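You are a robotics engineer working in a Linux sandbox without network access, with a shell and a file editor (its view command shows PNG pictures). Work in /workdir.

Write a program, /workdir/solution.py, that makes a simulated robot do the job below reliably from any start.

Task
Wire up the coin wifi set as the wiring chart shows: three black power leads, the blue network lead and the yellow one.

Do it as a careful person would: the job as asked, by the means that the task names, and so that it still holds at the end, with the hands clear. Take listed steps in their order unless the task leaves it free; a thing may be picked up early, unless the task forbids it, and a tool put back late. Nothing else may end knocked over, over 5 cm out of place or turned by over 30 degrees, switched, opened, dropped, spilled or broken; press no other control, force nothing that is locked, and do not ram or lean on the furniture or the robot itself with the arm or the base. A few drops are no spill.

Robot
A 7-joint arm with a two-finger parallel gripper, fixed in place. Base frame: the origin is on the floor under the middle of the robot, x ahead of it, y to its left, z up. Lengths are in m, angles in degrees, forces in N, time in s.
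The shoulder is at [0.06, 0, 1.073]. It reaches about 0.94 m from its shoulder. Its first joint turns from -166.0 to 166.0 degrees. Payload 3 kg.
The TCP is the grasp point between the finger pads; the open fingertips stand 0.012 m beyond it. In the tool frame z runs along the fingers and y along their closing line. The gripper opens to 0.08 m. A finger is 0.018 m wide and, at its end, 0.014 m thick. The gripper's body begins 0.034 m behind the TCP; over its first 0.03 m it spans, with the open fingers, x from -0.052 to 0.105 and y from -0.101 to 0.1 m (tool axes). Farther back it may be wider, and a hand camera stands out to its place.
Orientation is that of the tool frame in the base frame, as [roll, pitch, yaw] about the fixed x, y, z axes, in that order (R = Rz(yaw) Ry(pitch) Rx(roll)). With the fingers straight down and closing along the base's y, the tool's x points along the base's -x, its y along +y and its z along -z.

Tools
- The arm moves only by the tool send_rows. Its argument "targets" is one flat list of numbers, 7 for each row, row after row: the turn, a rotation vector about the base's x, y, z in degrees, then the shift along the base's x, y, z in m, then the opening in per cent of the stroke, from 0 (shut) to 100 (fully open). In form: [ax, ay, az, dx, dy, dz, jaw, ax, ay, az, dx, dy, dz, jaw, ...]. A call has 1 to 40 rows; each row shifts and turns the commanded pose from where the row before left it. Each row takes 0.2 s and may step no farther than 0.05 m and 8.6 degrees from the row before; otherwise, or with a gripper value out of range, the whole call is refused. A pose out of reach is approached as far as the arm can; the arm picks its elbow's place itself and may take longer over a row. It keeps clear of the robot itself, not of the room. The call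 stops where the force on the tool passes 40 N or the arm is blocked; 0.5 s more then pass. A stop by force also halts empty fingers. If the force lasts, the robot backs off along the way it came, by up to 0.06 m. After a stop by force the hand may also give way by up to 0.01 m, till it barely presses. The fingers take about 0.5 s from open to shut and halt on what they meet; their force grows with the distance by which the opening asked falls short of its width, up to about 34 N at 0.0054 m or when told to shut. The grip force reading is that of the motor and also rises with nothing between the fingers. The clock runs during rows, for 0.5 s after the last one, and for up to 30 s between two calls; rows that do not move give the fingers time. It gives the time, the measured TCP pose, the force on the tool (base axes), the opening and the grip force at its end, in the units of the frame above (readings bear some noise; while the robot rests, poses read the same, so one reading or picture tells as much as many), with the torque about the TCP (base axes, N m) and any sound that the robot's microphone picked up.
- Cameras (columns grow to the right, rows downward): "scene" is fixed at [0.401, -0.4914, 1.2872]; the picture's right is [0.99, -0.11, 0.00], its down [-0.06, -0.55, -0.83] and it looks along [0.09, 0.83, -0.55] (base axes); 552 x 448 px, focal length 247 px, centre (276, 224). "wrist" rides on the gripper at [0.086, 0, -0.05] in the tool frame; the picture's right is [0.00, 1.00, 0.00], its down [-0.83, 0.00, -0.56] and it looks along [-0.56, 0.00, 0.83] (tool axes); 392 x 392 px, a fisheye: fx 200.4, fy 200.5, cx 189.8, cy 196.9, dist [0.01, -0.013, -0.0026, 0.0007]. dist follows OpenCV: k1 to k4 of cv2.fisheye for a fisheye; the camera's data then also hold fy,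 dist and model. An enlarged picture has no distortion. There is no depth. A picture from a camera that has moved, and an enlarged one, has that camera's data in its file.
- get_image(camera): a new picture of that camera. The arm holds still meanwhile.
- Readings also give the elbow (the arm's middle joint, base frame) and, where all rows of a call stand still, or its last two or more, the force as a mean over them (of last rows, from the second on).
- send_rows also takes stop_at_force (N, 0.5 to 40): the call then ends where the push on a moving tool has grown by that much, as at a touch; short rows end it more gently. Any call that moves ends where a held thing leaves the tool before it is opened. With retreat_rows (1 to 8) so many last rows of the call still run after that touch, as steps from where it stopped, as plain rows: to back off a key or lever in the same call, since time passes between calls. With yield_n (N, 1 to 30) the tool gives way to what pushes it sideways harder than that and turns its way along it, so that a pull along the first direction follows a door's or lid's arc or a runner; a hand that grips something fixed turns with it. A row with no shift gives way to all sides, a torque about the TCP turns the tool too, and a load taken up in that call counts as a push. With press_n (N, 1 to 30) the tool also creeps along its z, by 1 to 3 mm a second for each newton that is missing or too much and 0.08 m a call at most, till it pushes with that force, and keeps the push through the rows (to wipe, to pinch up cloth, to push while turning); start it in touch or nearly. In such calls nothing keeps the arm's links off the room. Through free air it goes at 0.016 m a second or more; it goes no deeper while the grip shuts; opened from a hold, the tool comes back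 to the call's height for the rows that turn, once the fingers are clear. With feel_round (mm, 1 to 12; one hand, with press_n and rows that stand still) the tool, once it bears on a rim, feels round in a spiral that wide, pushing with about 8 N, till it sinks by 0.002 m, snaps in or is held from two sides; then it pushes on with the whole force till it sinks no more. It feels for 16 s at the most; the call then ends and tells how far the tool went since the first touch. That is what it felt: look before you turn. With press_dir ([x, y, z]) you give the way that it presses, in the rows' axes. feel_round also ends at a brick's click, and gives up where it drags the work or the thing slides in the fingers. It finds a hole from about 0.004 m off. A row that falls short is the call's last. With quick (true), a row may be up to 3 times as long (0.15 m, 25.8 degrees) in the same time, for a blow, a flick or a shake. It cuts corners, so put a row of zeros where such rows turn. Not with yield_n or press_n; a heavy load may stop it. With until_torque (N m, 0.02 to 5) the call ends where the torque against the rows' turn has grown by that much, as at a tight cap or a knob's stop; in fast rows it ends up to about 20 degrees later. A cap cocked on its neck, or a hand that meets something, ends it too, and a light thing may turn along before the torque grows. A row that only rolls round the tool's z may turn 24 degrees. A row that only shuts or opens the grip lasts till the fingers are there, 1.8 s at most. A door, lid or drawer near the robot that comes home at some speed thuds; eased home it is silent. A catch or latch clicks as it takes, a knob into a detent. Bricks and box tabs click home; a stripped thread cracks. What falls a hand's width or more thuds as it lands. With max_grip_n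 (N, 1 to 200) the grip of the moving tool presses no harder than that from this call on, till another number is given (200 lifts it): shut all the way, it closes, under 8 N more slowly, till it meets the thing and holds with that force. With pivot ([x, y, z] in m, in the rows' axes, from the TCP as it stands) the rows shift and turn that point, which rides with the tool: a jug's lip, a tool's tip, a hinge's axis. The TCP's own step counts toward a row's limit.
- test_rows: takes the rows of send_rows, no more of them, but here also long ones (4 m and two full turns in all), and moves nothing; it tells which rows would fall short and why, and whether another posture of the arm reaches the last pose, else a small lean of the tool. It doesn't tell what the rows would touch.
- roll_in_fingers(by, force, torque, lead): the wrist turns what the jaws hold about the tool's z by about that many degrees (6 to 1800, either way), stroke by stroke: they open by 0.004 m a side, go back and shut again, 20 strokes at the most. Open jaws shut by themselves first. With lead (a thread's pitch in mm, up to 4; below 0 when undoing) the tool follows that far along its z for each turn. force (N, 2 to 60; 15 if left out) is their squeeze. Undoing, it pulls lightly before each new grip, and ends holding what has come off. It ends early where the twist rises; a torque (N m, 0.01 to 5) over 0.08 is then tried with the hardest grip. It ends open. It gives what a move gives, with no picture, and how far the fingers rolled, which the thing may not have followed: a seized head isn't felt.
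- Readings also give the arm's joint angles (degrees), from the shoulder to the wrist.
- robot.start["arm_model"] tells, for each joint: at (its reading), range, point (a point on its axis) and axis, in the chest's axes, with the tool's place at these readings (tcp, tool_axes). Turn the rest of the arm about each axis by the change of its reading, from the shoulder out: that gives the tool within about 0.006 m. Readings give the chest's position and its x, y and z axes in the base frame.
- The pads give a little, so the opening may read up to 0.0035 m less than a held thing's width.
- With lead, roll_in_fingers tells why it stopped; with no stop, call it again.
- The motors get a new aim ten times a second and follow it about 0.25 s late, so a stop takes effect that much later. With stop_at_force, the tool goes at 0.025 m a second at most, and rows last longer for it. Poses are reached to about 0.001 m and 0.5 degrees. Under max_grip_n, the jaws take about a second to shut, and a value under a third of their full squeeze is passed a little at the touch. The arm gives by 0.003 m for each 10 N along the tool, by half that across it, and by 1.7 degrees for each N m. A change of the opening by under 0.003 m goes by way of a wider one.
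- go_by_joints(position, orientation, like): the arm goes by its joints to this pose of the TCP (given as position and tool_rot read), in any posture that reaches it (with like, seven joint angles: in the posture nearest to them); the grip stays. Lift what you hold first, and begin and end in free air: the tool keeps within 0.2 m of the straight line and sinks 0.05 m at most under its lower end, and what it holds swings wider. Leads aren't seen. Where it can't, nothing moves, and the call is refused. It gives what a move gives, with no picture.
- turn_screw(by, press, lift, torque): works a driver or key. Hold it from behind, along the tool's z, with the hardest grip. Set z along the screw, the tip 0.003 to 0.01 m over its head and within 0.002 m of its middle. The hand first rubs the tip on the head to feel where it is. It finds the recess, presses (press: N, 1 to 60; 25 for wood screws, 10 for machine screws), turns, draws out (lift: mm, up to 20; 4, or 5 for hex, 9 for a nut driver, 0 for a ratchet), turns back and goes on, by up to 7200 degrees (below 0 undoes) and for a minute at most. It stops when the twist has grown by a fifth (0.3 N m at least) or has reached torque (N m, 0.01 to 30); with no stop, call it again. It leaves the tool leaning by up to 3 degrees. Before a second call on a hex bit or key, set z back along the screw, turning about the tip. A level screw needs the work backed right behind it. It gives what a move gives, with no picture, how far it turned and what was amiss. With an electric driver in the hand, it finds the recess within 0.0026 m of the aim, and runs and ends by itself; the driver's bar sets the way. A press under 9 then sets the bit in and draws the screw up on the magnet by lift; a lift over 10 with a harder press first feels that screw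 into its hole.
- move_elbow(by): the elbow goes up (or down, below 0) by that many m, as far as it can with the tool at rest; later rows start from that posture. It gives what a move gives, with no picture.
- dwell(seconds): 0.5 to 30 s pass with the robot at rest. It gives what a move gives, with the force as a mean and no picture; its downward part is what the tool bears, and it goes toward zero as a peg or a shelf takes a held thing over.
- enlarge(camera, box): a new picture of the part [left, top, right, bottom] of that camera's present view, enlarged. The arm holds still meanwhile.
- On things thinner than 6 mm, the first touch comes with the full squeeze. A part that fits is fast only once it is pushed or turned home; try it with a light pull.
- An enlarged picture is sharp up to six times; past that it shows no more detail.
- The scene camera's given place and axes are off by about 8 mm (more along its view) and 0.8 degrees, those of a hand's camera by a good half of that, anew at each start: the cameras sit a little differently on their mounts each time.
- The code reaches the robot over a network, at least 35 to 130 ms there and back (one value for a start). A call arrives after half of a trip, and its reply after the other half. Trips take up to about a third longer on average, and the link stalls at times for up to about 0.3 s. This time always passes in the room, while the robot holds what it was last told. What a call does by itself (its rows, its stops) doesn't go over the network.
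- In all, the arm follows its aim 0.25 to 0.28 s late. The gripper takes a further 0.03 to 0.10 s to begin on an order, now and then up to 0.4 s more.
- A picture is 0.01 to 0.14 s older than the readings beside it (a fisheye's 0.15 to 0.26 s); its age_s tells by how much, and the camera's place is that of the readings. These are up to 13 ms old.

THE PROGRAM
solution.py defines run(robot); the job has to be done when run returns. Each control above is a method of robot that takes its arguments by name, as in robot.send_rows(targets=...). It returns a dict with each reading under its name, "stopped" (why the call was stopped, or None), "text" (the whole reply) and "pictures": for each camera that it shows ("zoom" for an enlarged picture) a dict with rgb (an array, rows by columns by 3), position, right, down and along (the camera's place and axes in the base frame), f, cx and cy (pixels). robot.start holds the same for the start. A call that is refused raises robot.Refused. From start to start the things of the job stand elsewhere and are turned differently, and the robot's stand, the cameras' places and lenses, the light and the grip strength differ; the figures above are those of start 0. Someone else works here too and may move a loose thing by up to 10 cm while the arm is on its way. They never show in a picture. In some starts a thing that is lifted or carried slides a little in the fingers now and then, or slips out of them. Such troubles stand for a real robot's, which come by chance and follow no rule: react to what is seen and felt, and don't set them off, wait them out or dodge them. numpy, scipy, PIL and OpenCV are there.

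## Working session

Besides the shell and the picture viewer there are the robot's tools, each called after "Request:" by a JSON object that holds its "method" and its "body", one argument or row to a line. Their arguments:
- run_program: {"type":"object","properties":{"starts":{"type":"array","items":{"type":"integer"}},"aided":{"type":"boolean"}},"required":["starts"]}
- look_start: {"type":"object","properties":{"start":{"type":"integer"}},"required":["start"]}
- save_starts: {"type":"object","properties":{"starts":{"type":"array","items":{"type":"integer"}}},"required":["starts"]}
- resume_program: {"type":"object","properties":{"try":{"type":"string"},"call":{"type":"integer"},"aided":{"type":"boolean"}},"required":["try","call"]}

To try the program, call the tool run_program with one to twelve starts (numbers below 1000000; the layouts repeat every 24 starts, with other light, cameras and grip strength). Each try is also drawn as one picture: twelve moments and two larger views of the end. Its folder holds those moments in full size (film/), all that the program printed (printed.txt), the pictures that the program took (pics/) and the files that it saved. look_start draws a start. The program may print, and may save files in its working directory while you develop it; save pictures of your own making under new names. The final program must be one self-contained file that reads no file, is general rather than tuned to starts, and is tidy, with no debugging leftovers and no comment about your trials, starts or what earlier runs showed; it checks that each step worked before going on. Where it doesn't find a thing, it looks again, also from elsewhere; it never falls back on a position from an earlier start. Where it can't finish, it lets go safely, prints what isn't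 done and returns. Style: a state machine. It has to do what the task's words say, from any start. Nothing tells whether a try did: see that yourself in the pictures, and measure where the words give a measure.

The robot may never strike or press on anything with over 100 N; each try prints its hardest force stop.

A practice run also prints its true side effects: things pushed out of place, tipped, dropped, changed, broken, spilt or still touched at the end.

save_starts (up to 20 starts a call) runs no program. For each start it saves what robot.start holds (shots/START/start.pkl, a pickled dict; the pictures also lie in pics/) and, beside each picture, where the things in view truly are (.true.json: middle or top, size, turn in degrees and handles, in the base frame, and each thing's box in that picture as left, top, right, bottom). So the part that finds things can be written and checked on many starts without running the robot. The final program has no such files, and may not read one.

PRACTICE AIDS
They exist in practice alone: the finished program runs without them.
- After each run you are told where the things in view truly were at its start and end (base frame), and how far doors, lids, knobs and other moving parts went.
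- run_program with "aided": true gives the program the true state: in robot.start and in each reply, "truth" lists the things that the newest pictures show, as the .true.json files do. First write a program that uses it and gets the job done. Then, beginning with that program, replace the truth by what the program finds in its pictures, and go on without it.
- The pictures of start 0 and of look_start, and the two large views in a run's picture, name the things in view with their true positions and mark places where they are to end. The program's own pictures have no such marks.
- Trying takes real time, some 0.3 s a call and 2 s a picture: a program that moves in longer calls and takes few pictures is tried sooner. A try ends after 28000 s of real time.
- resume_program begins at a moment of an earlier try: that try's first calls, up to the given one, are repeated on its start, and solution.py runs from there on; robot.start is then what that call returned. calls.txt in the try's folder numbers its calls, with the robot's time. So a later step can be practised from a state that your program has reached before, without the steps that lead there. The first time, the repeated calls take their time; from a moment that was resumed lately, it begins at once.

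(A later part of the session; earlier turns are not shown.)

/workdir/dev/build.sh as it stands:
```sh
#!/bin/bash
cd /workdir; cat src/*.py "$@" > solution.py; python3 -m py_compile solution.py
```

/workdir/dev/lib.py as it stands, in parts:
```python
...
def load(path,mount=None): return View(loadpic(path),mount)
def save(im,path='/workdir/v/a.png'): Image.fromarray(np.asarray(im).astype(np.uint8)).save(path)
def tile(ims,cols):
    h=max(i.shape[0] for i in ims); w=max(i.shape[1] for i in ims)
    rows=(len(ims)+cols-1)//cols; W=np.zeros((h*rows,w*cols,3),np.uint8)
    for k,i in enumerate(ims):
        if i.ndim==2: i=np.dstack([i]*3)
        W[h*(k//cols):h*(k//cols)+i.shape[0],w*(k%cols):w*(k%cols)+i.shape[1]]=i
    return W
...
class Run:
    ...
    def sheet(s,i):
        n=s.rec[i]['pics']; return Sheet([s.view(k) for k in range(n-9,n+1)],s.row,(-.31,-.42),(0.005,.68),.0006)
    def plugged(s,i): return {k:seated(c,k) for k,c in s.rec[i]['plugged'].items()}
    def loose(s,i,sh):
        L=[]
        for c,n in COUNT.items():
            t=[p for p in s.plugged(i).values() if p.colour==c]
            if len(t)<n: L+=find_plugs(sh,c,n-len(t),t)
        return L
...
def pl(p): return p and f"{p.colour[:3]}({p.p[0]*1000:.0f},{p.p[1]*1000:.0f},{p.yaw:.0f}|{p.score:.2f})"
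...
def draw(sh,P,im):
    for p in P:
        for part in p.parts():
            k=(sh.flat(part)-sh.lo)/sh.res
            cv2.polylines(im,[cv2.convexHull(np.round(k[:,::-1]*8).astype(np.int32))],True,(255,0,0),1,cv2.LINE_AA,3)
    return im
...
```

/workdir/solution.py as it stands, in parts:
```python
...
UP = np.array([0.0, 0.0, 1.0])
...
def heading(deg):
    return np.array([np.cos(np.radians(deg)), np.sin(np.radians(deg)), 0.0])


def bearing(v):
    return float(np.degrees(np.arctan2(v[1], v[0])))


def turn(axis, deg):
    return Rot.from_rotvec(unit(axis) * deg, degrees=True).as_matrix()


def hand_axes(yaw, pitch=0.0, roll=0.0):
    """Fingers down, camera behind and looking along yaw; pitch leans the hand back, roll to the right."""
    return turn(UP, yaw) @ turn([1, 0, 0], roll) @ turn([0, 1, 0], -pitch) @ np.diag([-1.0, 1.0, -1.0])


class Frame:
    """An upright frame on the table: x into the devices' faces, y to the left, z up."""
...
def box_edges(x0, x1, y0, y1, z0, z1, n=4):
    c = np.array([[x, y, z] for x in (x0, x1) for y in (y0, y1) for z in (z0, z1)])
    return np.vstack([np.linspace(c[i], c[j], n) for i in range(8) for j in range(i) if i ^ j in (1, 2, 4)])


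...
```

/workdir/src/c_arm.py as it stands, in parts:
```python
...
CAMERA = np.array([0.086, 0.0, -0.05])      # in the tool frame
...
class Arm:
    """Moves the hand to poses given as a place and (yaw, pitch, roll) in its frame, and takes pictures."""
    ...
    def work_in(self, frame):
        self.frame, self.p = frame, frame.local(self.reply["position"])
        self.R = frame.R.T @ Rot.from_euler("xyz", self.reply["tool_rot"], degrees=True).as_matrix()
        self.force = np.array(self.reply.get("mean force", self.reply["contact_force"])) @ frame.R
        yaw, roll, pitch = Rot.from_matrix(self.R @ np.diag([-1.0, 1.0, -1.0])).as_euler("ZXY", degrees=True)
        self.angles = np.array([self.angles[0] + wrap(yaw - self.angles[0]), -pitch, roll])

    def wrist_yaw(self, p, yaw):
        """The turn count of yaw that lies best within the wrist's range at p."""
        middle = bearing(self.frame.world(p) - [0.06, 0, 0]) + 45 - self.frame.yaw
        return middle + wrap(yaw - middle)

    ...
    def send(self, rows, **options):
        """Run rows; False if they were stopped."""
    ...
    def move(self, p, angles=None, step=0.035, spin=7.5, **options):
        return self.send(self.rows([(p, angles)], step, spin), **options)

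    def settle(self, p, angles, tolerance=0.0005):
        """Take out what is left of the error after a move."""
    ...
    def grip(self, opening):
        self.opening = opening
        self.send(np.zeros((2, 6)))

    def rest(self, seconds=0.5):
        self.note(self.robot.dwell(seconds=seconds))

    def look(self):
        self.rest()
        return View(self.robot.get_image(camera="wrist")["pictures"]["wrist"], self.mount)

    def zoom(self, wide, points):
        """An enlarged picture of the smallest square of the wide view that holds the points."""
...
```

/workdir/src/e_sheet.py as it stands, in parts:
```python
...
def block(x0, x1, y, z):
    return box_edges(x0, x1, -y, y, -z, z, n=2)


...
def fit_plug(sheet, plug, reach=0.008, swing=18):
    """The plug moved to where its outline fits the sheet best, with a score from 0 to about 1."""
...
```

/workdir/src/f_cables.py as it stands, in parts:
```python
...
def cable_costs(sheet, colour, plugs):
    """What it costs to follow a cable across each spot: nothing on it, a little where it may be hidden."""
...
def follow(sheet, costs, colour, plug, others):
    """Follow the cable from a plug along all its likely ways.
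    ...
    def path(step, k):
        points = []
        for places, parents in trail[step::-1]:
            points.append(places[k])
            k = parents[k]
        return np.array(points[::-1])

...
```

View /workdir/v/a.png

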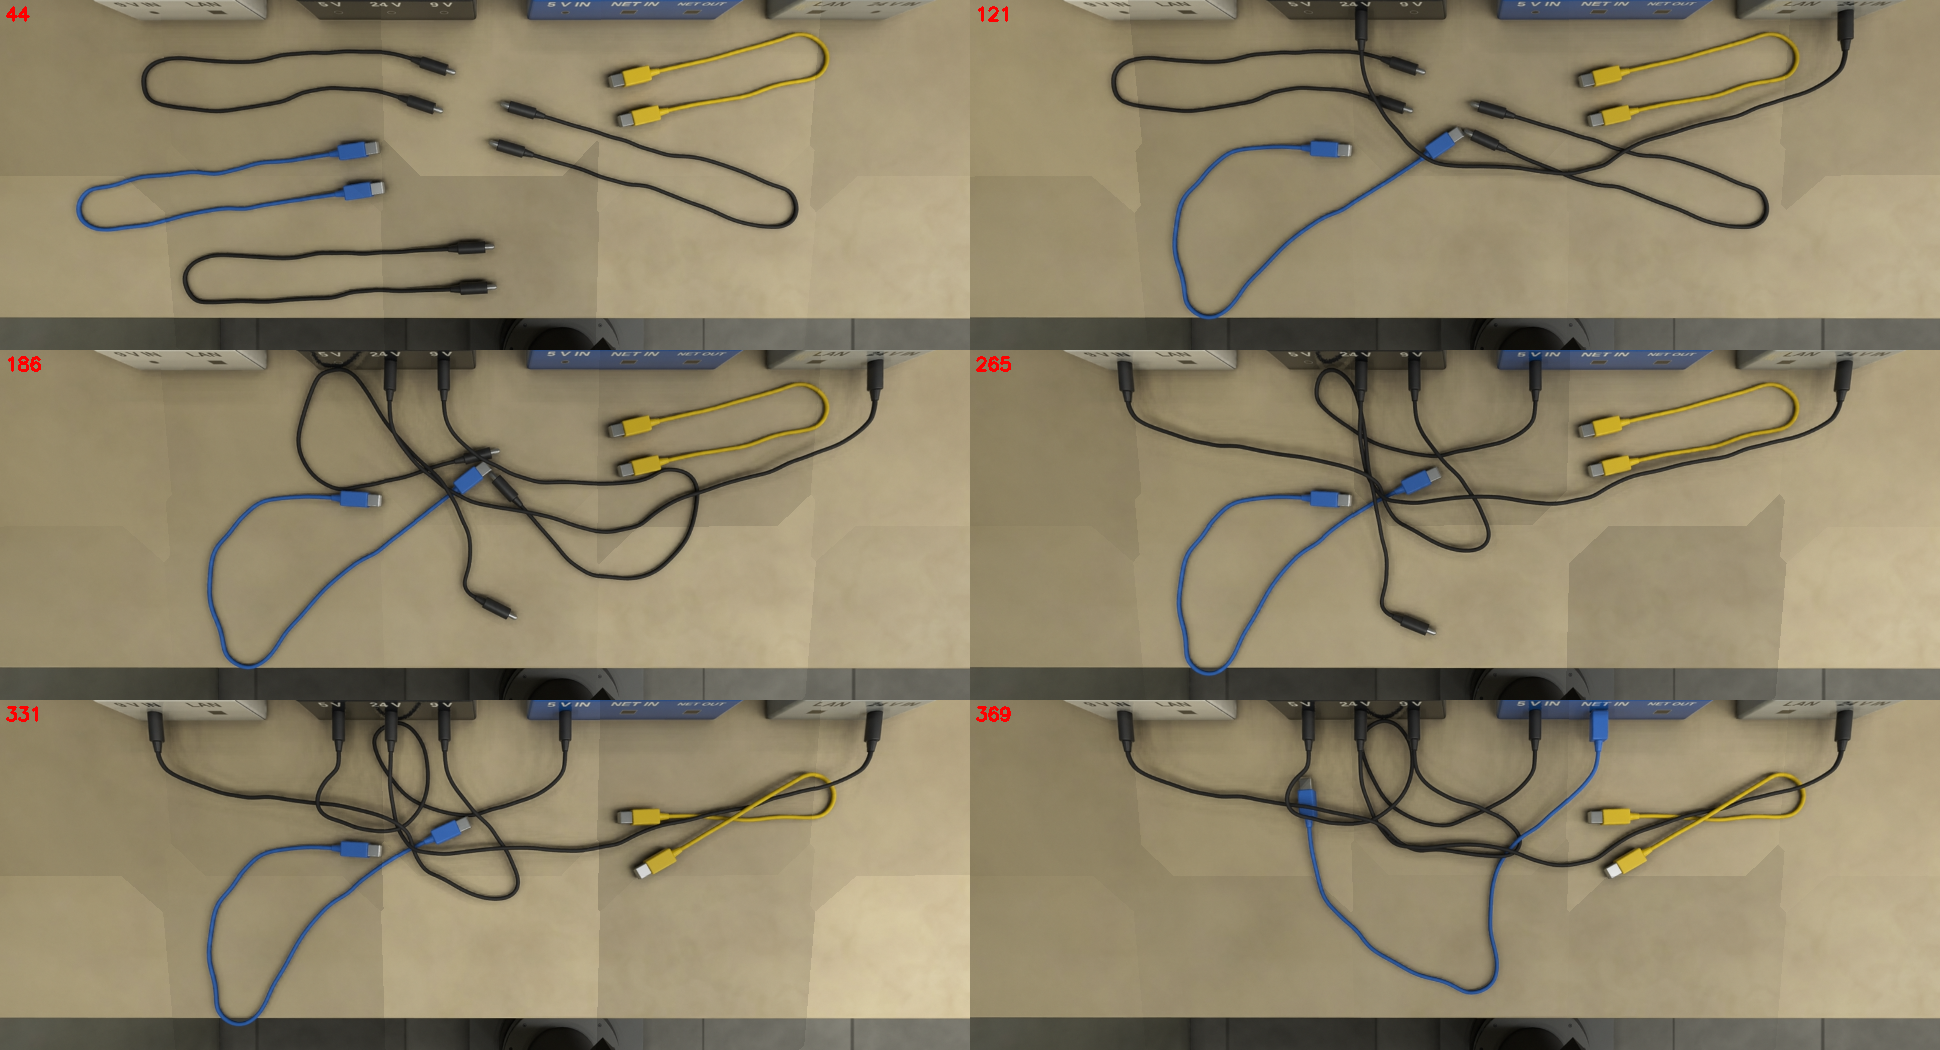

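```bash
cd /workdir && python3 - <<'E'
exec(open('/workdir/dev/lib.py').read())
r=Run('011'); print(r.row.o.tolist(), r.row.yaw, r.mount.tolist())
i=[k for k,x in enumerate(r.rec) if x['call']==369][0]
sh=r.sheet(i); L=r.loose(i,sh); P=r.plugged(i); print([pl(p) for p in L], list(P))
b=L[0]; c=cable_costs(sh,'blue',L+list(P.values()))
j,e=follow(sh,c,'blue',b,[P['timer NET IN']])
print(j[0][0], len(j[0][1])); print(np.round(j[0][1][:60:4]*1000))
E
cat > dev/p_x6.py <<'E'


def run(robot):
    arm = Arm(robot)
    import json
    def show(tag):
        r = arm.reply
        print(tag, np.round(arm.p*1000,1), np.round(arm.angles,1), 'F', np.round(arm.force,1), 'gap', r['finger_gap'], 'gf', r['grip_force'], str(r.get('stopped') or '')[:60], r.get('heard',''))
    arm.work_in(Frame(ROW_O, ROW_YAW)); arm.mount = np.array(MOUNT)
    arm.opening = 0.014
    P = np.array(PINCH); ang = np.array([PYAW, 0, 0.])
    arm.move(np.r_[P + 0.045*heading(PYAW)[:2], 0.085], ang); show('hover')
    arm.zoom(arm.look(), np.r_[P, 0] + block(-0.06, 0.06, 0.05, 0))
    arm.move(np.r_[P, 0.03], ang); arm.settle(np.r_[P, 0.025], ang); show('above')
    arm.move(np.r_[P, 0.0128], ang, step=0.0012, stop_at_force=3); show('down')
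    arm.grip(0.003); show('3mm'); arm.rest(); show('rest')
    arm.zoom(arm.look(), arm.p + box_edges(-.03, .03, -.02, .02, -0.012, -.005))
    arm.move(np.r_[P, 0.03], step=0.004); show('lift')
    arm.zoom(arm.look(), arm.p + box_edges(-.03, .03, -.02, .02, -0.012, -.005))
    arm.move(np.r_[P + [-0.12, 0.0], 0.03], step=0.005, stop_at_force=5); show('pull')
    arm.zoom(arm.look(), arm.p + box_edges(-.03, .03, -.02, .02, -0.012, -.005))
    arm.move(np.r_[arm.p[:2], 0.018], step=0.003, stop_at_force=3); show('lower')
    arm.grip(0.04); show('open')
    arm.move(np.r_[arm.p[:2], 0.06], step=0.01); show('up')
    arm.grip(0.08)
    arm.move(np.array([-0.15, 0.12, 0.45]) - hand_axes(0, -28, 0) @ CAMERA, (0, -28, 0)); show('scan')
    arm.zoom(arm.look(), [-0.15, 0.25, 0] + block(-0.16, 0.16, 0.16, 0))
E
```

```text
[0.40706133664609306, 0.4558886727385103, 0.7401254278644945] 44.98852515799377 [0.0087319973429499, 0.0007381318814978176, 0.007186259455658827, -0.0067609391344526796, -0.005830677938544007, -0.00012417373832797018]
['blu(-84,282,4|0.75)', 'yel(-140,-40,120|0.85)', 'yel(-97,-25,91|0.85)'] ['hub 24 V', 'aerial 24 V', 'hub 9 V', 'modem 9 V', 'timer 5 V', 'hub 5 V', 'timer NET IN']
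16.46347501163877 183
[[-111.  281.]
 [-123.  280.]
 [-135.  278.]
 [-146.  275.]
 [-158.  272.]
 [-169.  268.]
 [-180.  263.]
 [-190.  256.]
 [-198.  247.]
 [-206.  239.]
 [-215.  230.]
 [-223.  222.]
 [-232.  213.]
 [-237.  202.]
 [-243.  192.]]
```

```bash
cd /workdir && cat > dev/tmp.py <<'E'

ROW_O=[0.40706133664609306, 0.4558886727385103, 0.7401254278644945]; ROW_YAW=44.98852515799377; MOUNT=[0.0087319973429499, 0.0007381318814978176, 0.007186259455658827, -0.0067609391344526796, -0.005830677938544007, -0.00012417373832797018]
PINCH=[-0.152,0.274]; PYAW=14.
E
dev/build.sh dev/tmp.py dev/p_x6.py
```

```text
(no output)
```

Request:
{"method": "resume_program", "body": {
  "try": "011_start27",
  "call": 369
}}

```text
start 27: the program ran to its end; ended at 487 s after 31 calls; force stops 0; side effects: none; picture: runs/012_start27/film.png
truly, at the start (base frame, m): power lead middle [0.117, 0.664, 0.742]; power plug middle [0.205, 0.538, 0.746], turned -153.0 degrees; power plug middle [0.241, 0.556, 0.746], turned -153.0 degrees; power lead middle [0.332, 0.312, 0.742]; power plug middle [0.237, 0.444, 0.746], turned 29.0 degrees; power plug middle [0.272, 0.463, 0.746], turned 29.0 degrees; power lead middle [0.007, 0.494, 0.742]; power plug middle [0.113, 0.371, 0.746], turned -132.0 degrees; power plug middle [0.14, 0.401, 0.746], turned -132.0 degrees; blue network lead middle [-0.012, 0.63, 0.742]; blue network plug middle [0.102, 0.52, 0.746], turned -127.0 degrees; blue network plug middle [0.126, 0.552, 0.746], turned -127.0 degrees; yellow network lead middle [0.459, 0.331, 0.743]; yellow network plug middle [0.353, 0.373, 0.746], turned 58.0 degrees; yellow network plug middle [0.374, 0.407, 0.746], turned 58.0 degrees
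truly, at the end (base frame, m): power lead middle [0.295, 0.364, 0.749]; power plug middle [0.31, 0.476, 0.746], turned 135.0 degrees; power plug middle [0.34, 0.506, 0.748], turned -168.0 degrees; power lead middle [0.321, 0.332, 0.742]; power plug middle [0.224, 0.46, 0.746], turned 32.0 degrees; power plug middle [0.256, 0.481, 0.746], turned 30.0 degrees; power lead middle [0.324, 0.38, 0.751]; power plug middle [0.561, 0.282, 0.766], turned -45.0 degrees; power plug middle [0.237, 0.605, 0.766], turned -46.0 degrees; blue network lead middle [0.036, 0.547, 0.742]; blue network plug middle [0.22, 0.486, 0.746], turned -99.0 degrees; blue network plug middle [0.131, 0.552, 0.746], turned -140.0 degrees; yellow network lead middle [0.459, 0.331, 0.743]; yellow network plug middle [0.353, 0.373, 0.746], turned 58.0 degrees; yellow network plug middle [0.374, 0.408, 0.746], turned 58.0 degrees
hover [-106.7  284.    85.1] [13.9 -0.4 -0.2] F [ 0.6 -0.6 -0.1] gap 0.0137 gf 0.0  
above [-151.8  274.1   24.8] [13.8  0.1  0.2] F [-1.1  1.  -0.4] gap 0.0137 gf 0.1  
down [-151.8  274.    12.6] [14.1 -0.2  0. ] F [ 0.3  0.  -0.7] gap 0.0137 gf 0.2  
3mm [-151.8  274.    12.6] [14.1 -0.2  0. ] F [-0.4 -0.3  0.1] gap 0.0037 gf 0.1  
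rest [-151.8  274.    12.6] [14.1 -0.2  0. ] F [0.1 0.1 0.1] gap 0.0037 gf 0.0  
lift [-151.6  273.5   29.9] [14.1 -0.1  0. ] F [-0.4  0.8  0.1] gap 0.0037 gf 0.1  
pull [-271.8  274.1   30.7] [14.1 -0.2  0. ] F [-0.5 -0.6  0.2] gap 0.0037 gf 0.1  
lower [-272.6  274.1   17.1] [14.1 -0.2  0. ] F [0.3 0.7 0.6] gap 0.0037 gf 0.1  
open [-272.6  274.1   17. ] [14.1 -0.2  0. ] F [-0.1 -0.   0.2] gap 0.0398 gf 0.1  
up [-273.   273.4   59.8] [14.1 -0.2  0. ] F [ 0.2  0.1 -0.4] gap 0.0398 gf 0.1  
scan [-98.8 119.7 367.7] [  0.1 -28.1   0.2] F [ 1.1 -0.6 -0.7] gap 0.0797 gf 0.1
```

```bash
cd /workdir && python3 - <<'E'
exec(open('/workdir/dev/lib.py').read())
r=Run('011')
i=0
sh=r.sheet(i); L=r.loose(i,sh); print([pl(p) for p in L])
out=[]
for k,s in ((6,14),(1,20),(9,10),(5,30)):
    b=L[k]; c=cable_costs(sh,b.colour,L); O=[p for p in L if p.colour==b.colour and p is not b]
    j,e=follow(sh,c,b.colour,b,O); path=min(j.values(),key=lambda x:x[0])[1]
    out.append((np.round(path[s],4).tolist(), round(bearing(path[s-3]-path[s+3]),1)))
print(out)
open('dev/tmp.py','w').write(f'\nROW_O={r.row.o.tolist()}; ROW_YAW={r.row.yaw}; MOUNT={r.mount.tolist()}\nPINCHES={out}\n')
E
cat > dev/p_x6.py <<'E'


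def run(robot):
    arm = Arm(robot)
    def show(tag):
        r = arm.reply
        print(tag, np.round(arm.p*1000,1), 'F', np.round(arm.force,1), 'gap', r['finger_gap'], 'gf', r['grip_force'], str(r.get('stopped') or '')[:60], r.get('heard',''))
    def pic(): arm.zoom(arm.look(), arm.p + box_edges(-.03, .05, -.025, .025, -0.012, -.005) @ turn(UP, arm.angles[0]).T)
    arm.work_in(Frame(ROW_O, ROW_YAW)); arm.mount = np.array(MOUNT)
    for (P, yaw), mode in zip(PINCHES, (0.002, 0.001, 6, 12)):
        print('mode', mode)
        arm.opening = 0.014
        P = np.array(P); ang = np.array([arm.wrist_yaw(np.r_[P, 0], yaw), 0, 0.])
        arm.move(np.r_[P, 0.07], ang)
        arm.move(np.r_[P, 0.03], ang); arm.settle(np.r_[P, 0.025], ang)
        arm.move(np.r_[P, 0.0129], ang, step=0.0012, stop_at_force=3); show('down')
        if mode < 1: arm.grip(mode)
        else:
            arm.grip(0.006); arm.opening = 0; arm.send(np.zeros((2, 6)), max_grip_n=mode)
        show('shut'); arm.rest(); show('rest')
        pic()
        arm.move(np.r_[P, 0.04], step=0.004); show('lift')
        pic()
        arm.move(np.r_[P, 0.04] - 0.05 * heading(yaw), step=0.005, stop_at_force=5); show('pull')
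        pic()
        arm.move(np.r_[arm.p[:2], 0.018], step=0.003, stop_at_force=3); show('lower')
        arm.grip(0.03)
        arm.move(np.r_[arm.p[:2], 0.07], step=0.01, max_grip_n=200)
        pic()
E
dev/build.sh dev/tmp.py dev/p_x6.py
```

```text
['bla(-46,187,-108|0.67)', 'bla(-90,99,74|0.67)', 'bla(-84,199,-108|0.66)', 'bla(-128,110,74|0.64)', 'bla(-226,149,-88|0.59)', 'bla(-266,146,-88|0.55)', 'blu(-131,267,-81|0.88)', 'blu(-171,262,-82|0.87)', 'yel(-56,-16,103|0.87)', 'yel(-95,-25,103|0.85)']
[([-0.141, 0.3361], -82.8), ([-0.1135, 0.0173], 73.8), ([-0.0833, -0.0818], 100.2), ([-0.272, 0.261], -82.9)]
```

Request:
{"method": "resume_program", "body": {
  "try": "011_start27",
  "call": 44
}}

```text
start 27: the program ran to its end; ended at 138 s after 100 calls; force stops 0; side effects: none; picture: runs/013_start27/film.png
truly, at the start (base frame, m): power lead middle [0.117, 0.664, 0.742]; power plug middle [0.205, 0.538, 0.746], turned -153.0 degrees; power plug middle [0.241, 0.556, 0.746], turned -153.0 degrees; power lead middle [0.332, 0.312, 0.742]; power plug middle [0.237, 0.444, 0.746], turned 29.0 degrees; power plug middle [0.272, 0.463, 0.746], turned 29.0 degrees; power lead middle [0.007, 0.494, 0.742]; power plug middle [0.113, 0.371, 0.746], turned -132.0 degrees; power plug middle [0.14, 0.401, 0.746], turned -132.0 degrees; blue network lead middle [-0.012, 0.63, 0.742]; blue network plug middle [0.102, 0.52, 0.746], turned -127.0 degrees; blue network plug middle [0.126, 0.552, 0.746], turned -127.0 degrees; yellow network lead middle [0.459, 0.331, 0.743]; yellow network plug middle [0.353, 0.373, 0.746], turned 58.0 degrees; yellow network plug middle [0.374, 0.407, 0.746], turned 58.0 degrees
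truly, at the end (base frame, m): power lead middle [0.117, 0.664, 0.742]; power plug middle [0.205, 0.538, 0.746], turned -153.0 degrees; power plug middle [0.241, 0.556, 0.746], turned -153.0 degrees; power lead middle [0.332, 0.312, 0.742]; power plug middle [0.237, 0.444, 0.746], turned 29.0 degrees; power plug middle [0.272, 0.463, 0.746], turned 29.0 degrees; power lead middle [-0.005, 0.507, 0.742]; power plug middle [0.081, 0.399, 0.746], turned -117.0 degrees; power plug middle [0.139, 0.402, 0.746], turned -132.0 degrees; blue network lead middle [-0.037, 0.63, 0.742]; blue network plug middle [0.101, 0.52, 0.746], turned -127.0 degrees; blue network plug middle [0.087, 0.582, 0.746], turned -134.0 degrees; yellow network lead middle [0.459, 0.333, 0.743]; yellow network plug middle [0.356, 0.378, 0.746], turned 59.0 degrees; yellow network plug middle [0.374, 0.407, 0.746], turned 58.0 degrees
mode 0.002
down [-142.4  335.4   13. ] F [-0.2 -0.5 -0.2] gap 0.0138 gf 0.0  
shut [-142.4  335.5   13. ] F [ 0.2 -0.3 -0.1] gap 0.0034 gf 7.5  
rest [-142.4  335.5   13. ] F [-0.1 -0.1 -0.1] gap 0.0034 gf 6.9  
lift [-139.9  335.7   40.9] F [ 0.6  0.8 -0.4] gap 0.0034 gf 7.9  
pull [-147.8  386.2   39.5] F [ 0.6 -0.6 -0.6] gap 0.0034 gf 6.4  
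lower [-147.9  386.5   17.5] F [-0.2 -0.6  0.9] gap 0.0034 gf 7.3  
mode 0.001
down [-112.7   17.6   20.2] F [ 0.  -0.4  0.9] gap 0.0137 gf 0.0 stopped in row 6: the force on the tool changed by as much a 
shut [-112.7   17.6   20.3] F [-0.1  0.3  0.3] gap 0.0 gf 34.7  
rest [-112.7   17.6   20.3] F [0.2 0.1 0.2] gap 0.0 gf 34.7  
lift [-113.5   16.1   39.9] F [ 0.6 -0.8  0.6] gap 0.0 gf 34.7  
pull [-127.8  -30.5   40.4] F [ 0.4  0.1 -0.2] gap 0.0 gf 34.8  
lower [-127.4  -30.7   17.9] F [-0.5  0.6 -0.5] gap 0.0 gf 34.2  
mode 6
down [-84.2 -82.6  21.3] F [-1.7 -0.8  1.4] gap 0.014 gf 0.0 stopped in row 6: the force on the tool changed by as much a 
shut [-85.4 -82.3  21.4] F [ 0.  -0.2  0.2] gap 0.0 gf 8.9  
rest [-85.4 -82.3  21.4] F [-0.1  0.   0.1] gap 0.0 gf 8.7  
lift [-82.2 -82.6  39.3] F [0.4 0.  0.2] gap 0.0 gf 8.7  
pull [ -74.4 -130.1   40.3] F [ 0.4 -0.5  0.5] gap 0.0 gf 8.4  
lower [ -73.6 -130.1   18. ] F [-0.4 -0.  -0.3] gap 0.0 gf 8.9  
mode 12
down [-271.3  261.1   12.4] F [ 0.5 -1.2 -0.7] gap 0.0138 gf 0.1  
shut [-271.3  261.1   12.3] F [ 0.1 -0.1 -0.1] gap 0.0032 gf 15.6  
rest [-271.3  261.1   12.3] F [-0.   0.1 -0.1] gap 0.0032 gf 15.3  
lift [-271.9  261.5   40.7] F [-0.4  0.4  0.1] gap 0.0032 gf 15.6  
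pull [-279.4  310.3   39.1] F [ 0.   0.  -0.6] gap 0.0032 gf 15.5  
lower [-278.2  310.6   19.3] F [-0.5 -0.5  0.4] gap 0.0032 gf 15.9
```

```bash
cd /workdir && python3 - <<'E'
exec(open('/workdir/dev/lib.py').read())
F=sorted(glob.glob('runs/013_start27/pics/*zoom*.png')); print(len(F))
F=F[-16:]
save(tile([cv2.resize(np.array(Image.open(f).convert('RGB')),(300,300)) for f in F],4))
E
```

```text
17
```

View /workdir/v/a.png

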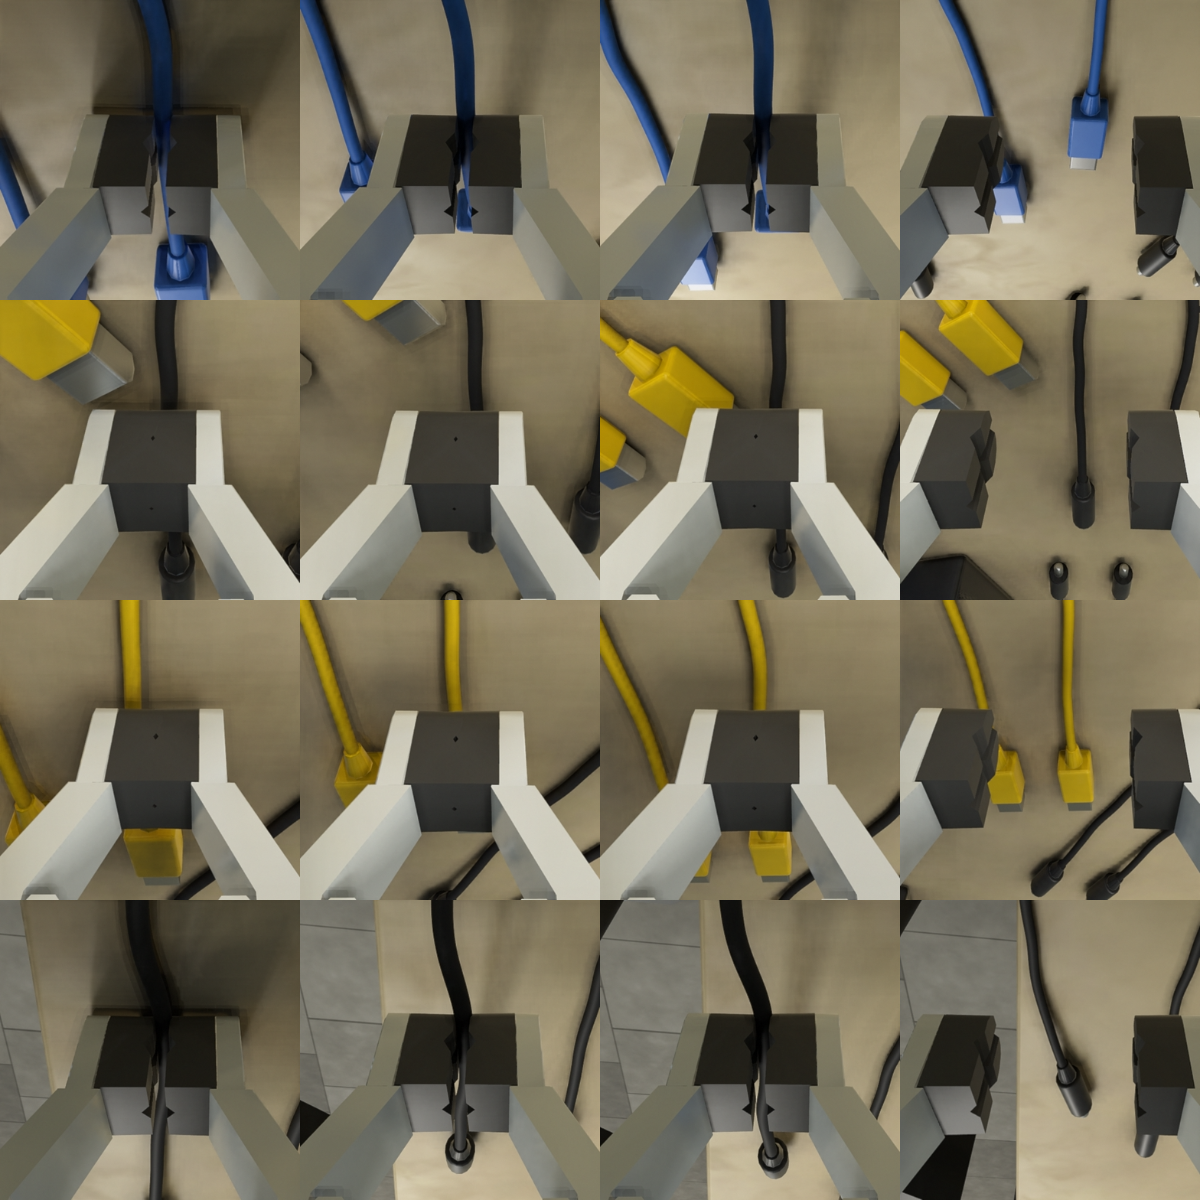

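```bash
cd /workdir && python3 - <<'E'
exec(open('/workdir/dev/lib.py').read())
s=pickle.load(open('shots/0/start.pkl','rb')); print([j['range'] for j in s['arm_model']['joints']] if 'joints' in s['arm_model'] else s['arm_model'])
r=Run('011')
for i in (2,5,7,9,12,13,14,15):
    sh=r.sheet(i); out=[]
    for k,p in r.plugged(i).items():
        f=fit_plug(sh,p,reach=.006,swing=6); d=(f.p-p.p)*1000
        out.append(f'{k[:3]}{k[-4:]}:{d[0]:.1f},{d[1]:.1f},{f.yaw:.0f}|{f.score:.2f}')
    print(r.rec[i]['call'],'  '.join(out))
sh=r.sheet(15); save(draw(sh,list(r.plugged(15).values()),show(sh))[::-1,::-1][:300])
E
```

```text
{'at': [62.59, -34.74, 0.61, 156.68, 0.41, 58.06, 62.87], 'range': [[-164.0, 164.0], [-99.0, 99.0], [-164.0, 164.0], [6.0, 174.0], [-164.0, 164.0], [-33.0, 179.0], [-209.0, 119.0]], 'point': [[0.06, 0.0, 0.0], [0.06, 0.0, 0.0], [-0.0229, -0.1598, 0.2597], [0.0075, -0.0993, 0.3067], [0.1755, 0.2299, 0.1735], [0.1755, 0.2299, 0.1735], [0.2156, 0.3082, 0.0665]], 'axis': [[0.0, 0.0, 1.0], [-0.8877, 0.4604, 0.0], [-0.2623, -0.5058, 0.8218], [-0.8917, 0.4526, -0.0061], [0.3869, 0.7552, -0.5291], [-0.89, 0.456, 0.0001], [-0.0001, 0.0, -1.0]], 'slides': [False, False, False, False, False, False, False], 'tcp': [0.2156, 0.3082, -0.0335], 'tool_axes': [[-1.0, 0.0001, 0.0001], [0.0001, 1.0, 0.0], [-0.0001, 0.0, -1.0]]}
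121 hub24 V:-1.0,-1.3,-0|0.47  aer24 V:0.2,-2.2,-0|0.27
224 hub24 V:-3.3,-0.7,-0|0.34  aer24 V:-0.9,0.7,-7|0.28  hub 9 V:-2.4,-1.2,1|0.32  mod 9 V:-2.6,-2.6,5|0.40
304 hub24 V:-2.6,-1.0,-0|0.33  aer24 V:-0.7,-0.0,-6|0.27  hub 9 V:-1.7,-1.7,1|0.33  mod 9 V:-2.3,-3.1,5|0.40  tim 5 V:-1.7,-1.1,0|0.32  hub 5 V:-2.8,-1.4,-0|0.30
369 hub24 V:-7.9,-1.0,2|0.38  aer24 V:-0.7,-0.2,-5|0.31  hub 9 V:-7.8,-0.6,-1|0.39  mod 9 V:-2.2,-3.0,5|0.41  tim 5 V:-1.4,-0.7,-0|0.33  hub 5 V:-3.1,-1.3,-0|0.30  timT IN:-0.7,-1.5,-2|0.57
440 hub24 V:-7.9,-1.5,3|0.46  aer24 V:-1.1,-0.5,-5|0.27  hub 9 V:-7.8,-0.9,-2|0.36  mod 9 V:-2.4,-2.8,5|0.39  tim 5 V:-1.8,-0.9,-0|0.33  hub 5 V:-3.5,-0.3,-2|0.30  timT IN:-0.7,-1.3,-2|0.56
467 hub24 V:-2.4,-1.0,-1|0.35  aer24 V:-1.1,-0.5,-5|0.30  hub 9 V:-2.0,-1.4,1|0.32  mod 9 V:-2.0,-3.4,6|0.40  tim 5 V:-2.0,-0.9,-0|0.30  hub 5 V:8.1,-0.0,-0|-0.70  timT IN:-0.6,-1.3,-2|0.56
507 hub24 V:-2.6,-1.2,0|0.36  aer24 V:-1.2,-0.5,-4|0.29  hub 9 V:-2.3,-1.6,1|0.32  mod 9 V:-2.3,-3.0,4|0.40  tim 5 V:-1.8,-1.0,-0|0.34  hub 5 V:8.1,-0.0,0|-0.70  timT IN:-0.7,-1.3,-2|0.57  mod LAN:-2.1,-1.6,0|0.66
547 hub24 V:-2.4,-0.7,2|0.28  aer24 V:-1.0,-0.8,-4|0.30  hub 9 V:-2.3,-1.5,1|0.31  mod 9 V:-2.3,-2.9,4|0.39  tim 5 V:-0.7,-2.0,-4|0.30  hub 5 V:8.1,0.1,-0|-0.70  timT IN:-0.7,-1.4,-2|0.57  mod LAN:-1.8,-1.7,1|0.65  tim OUT:-1.1,-1.1,-3|0.56
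```

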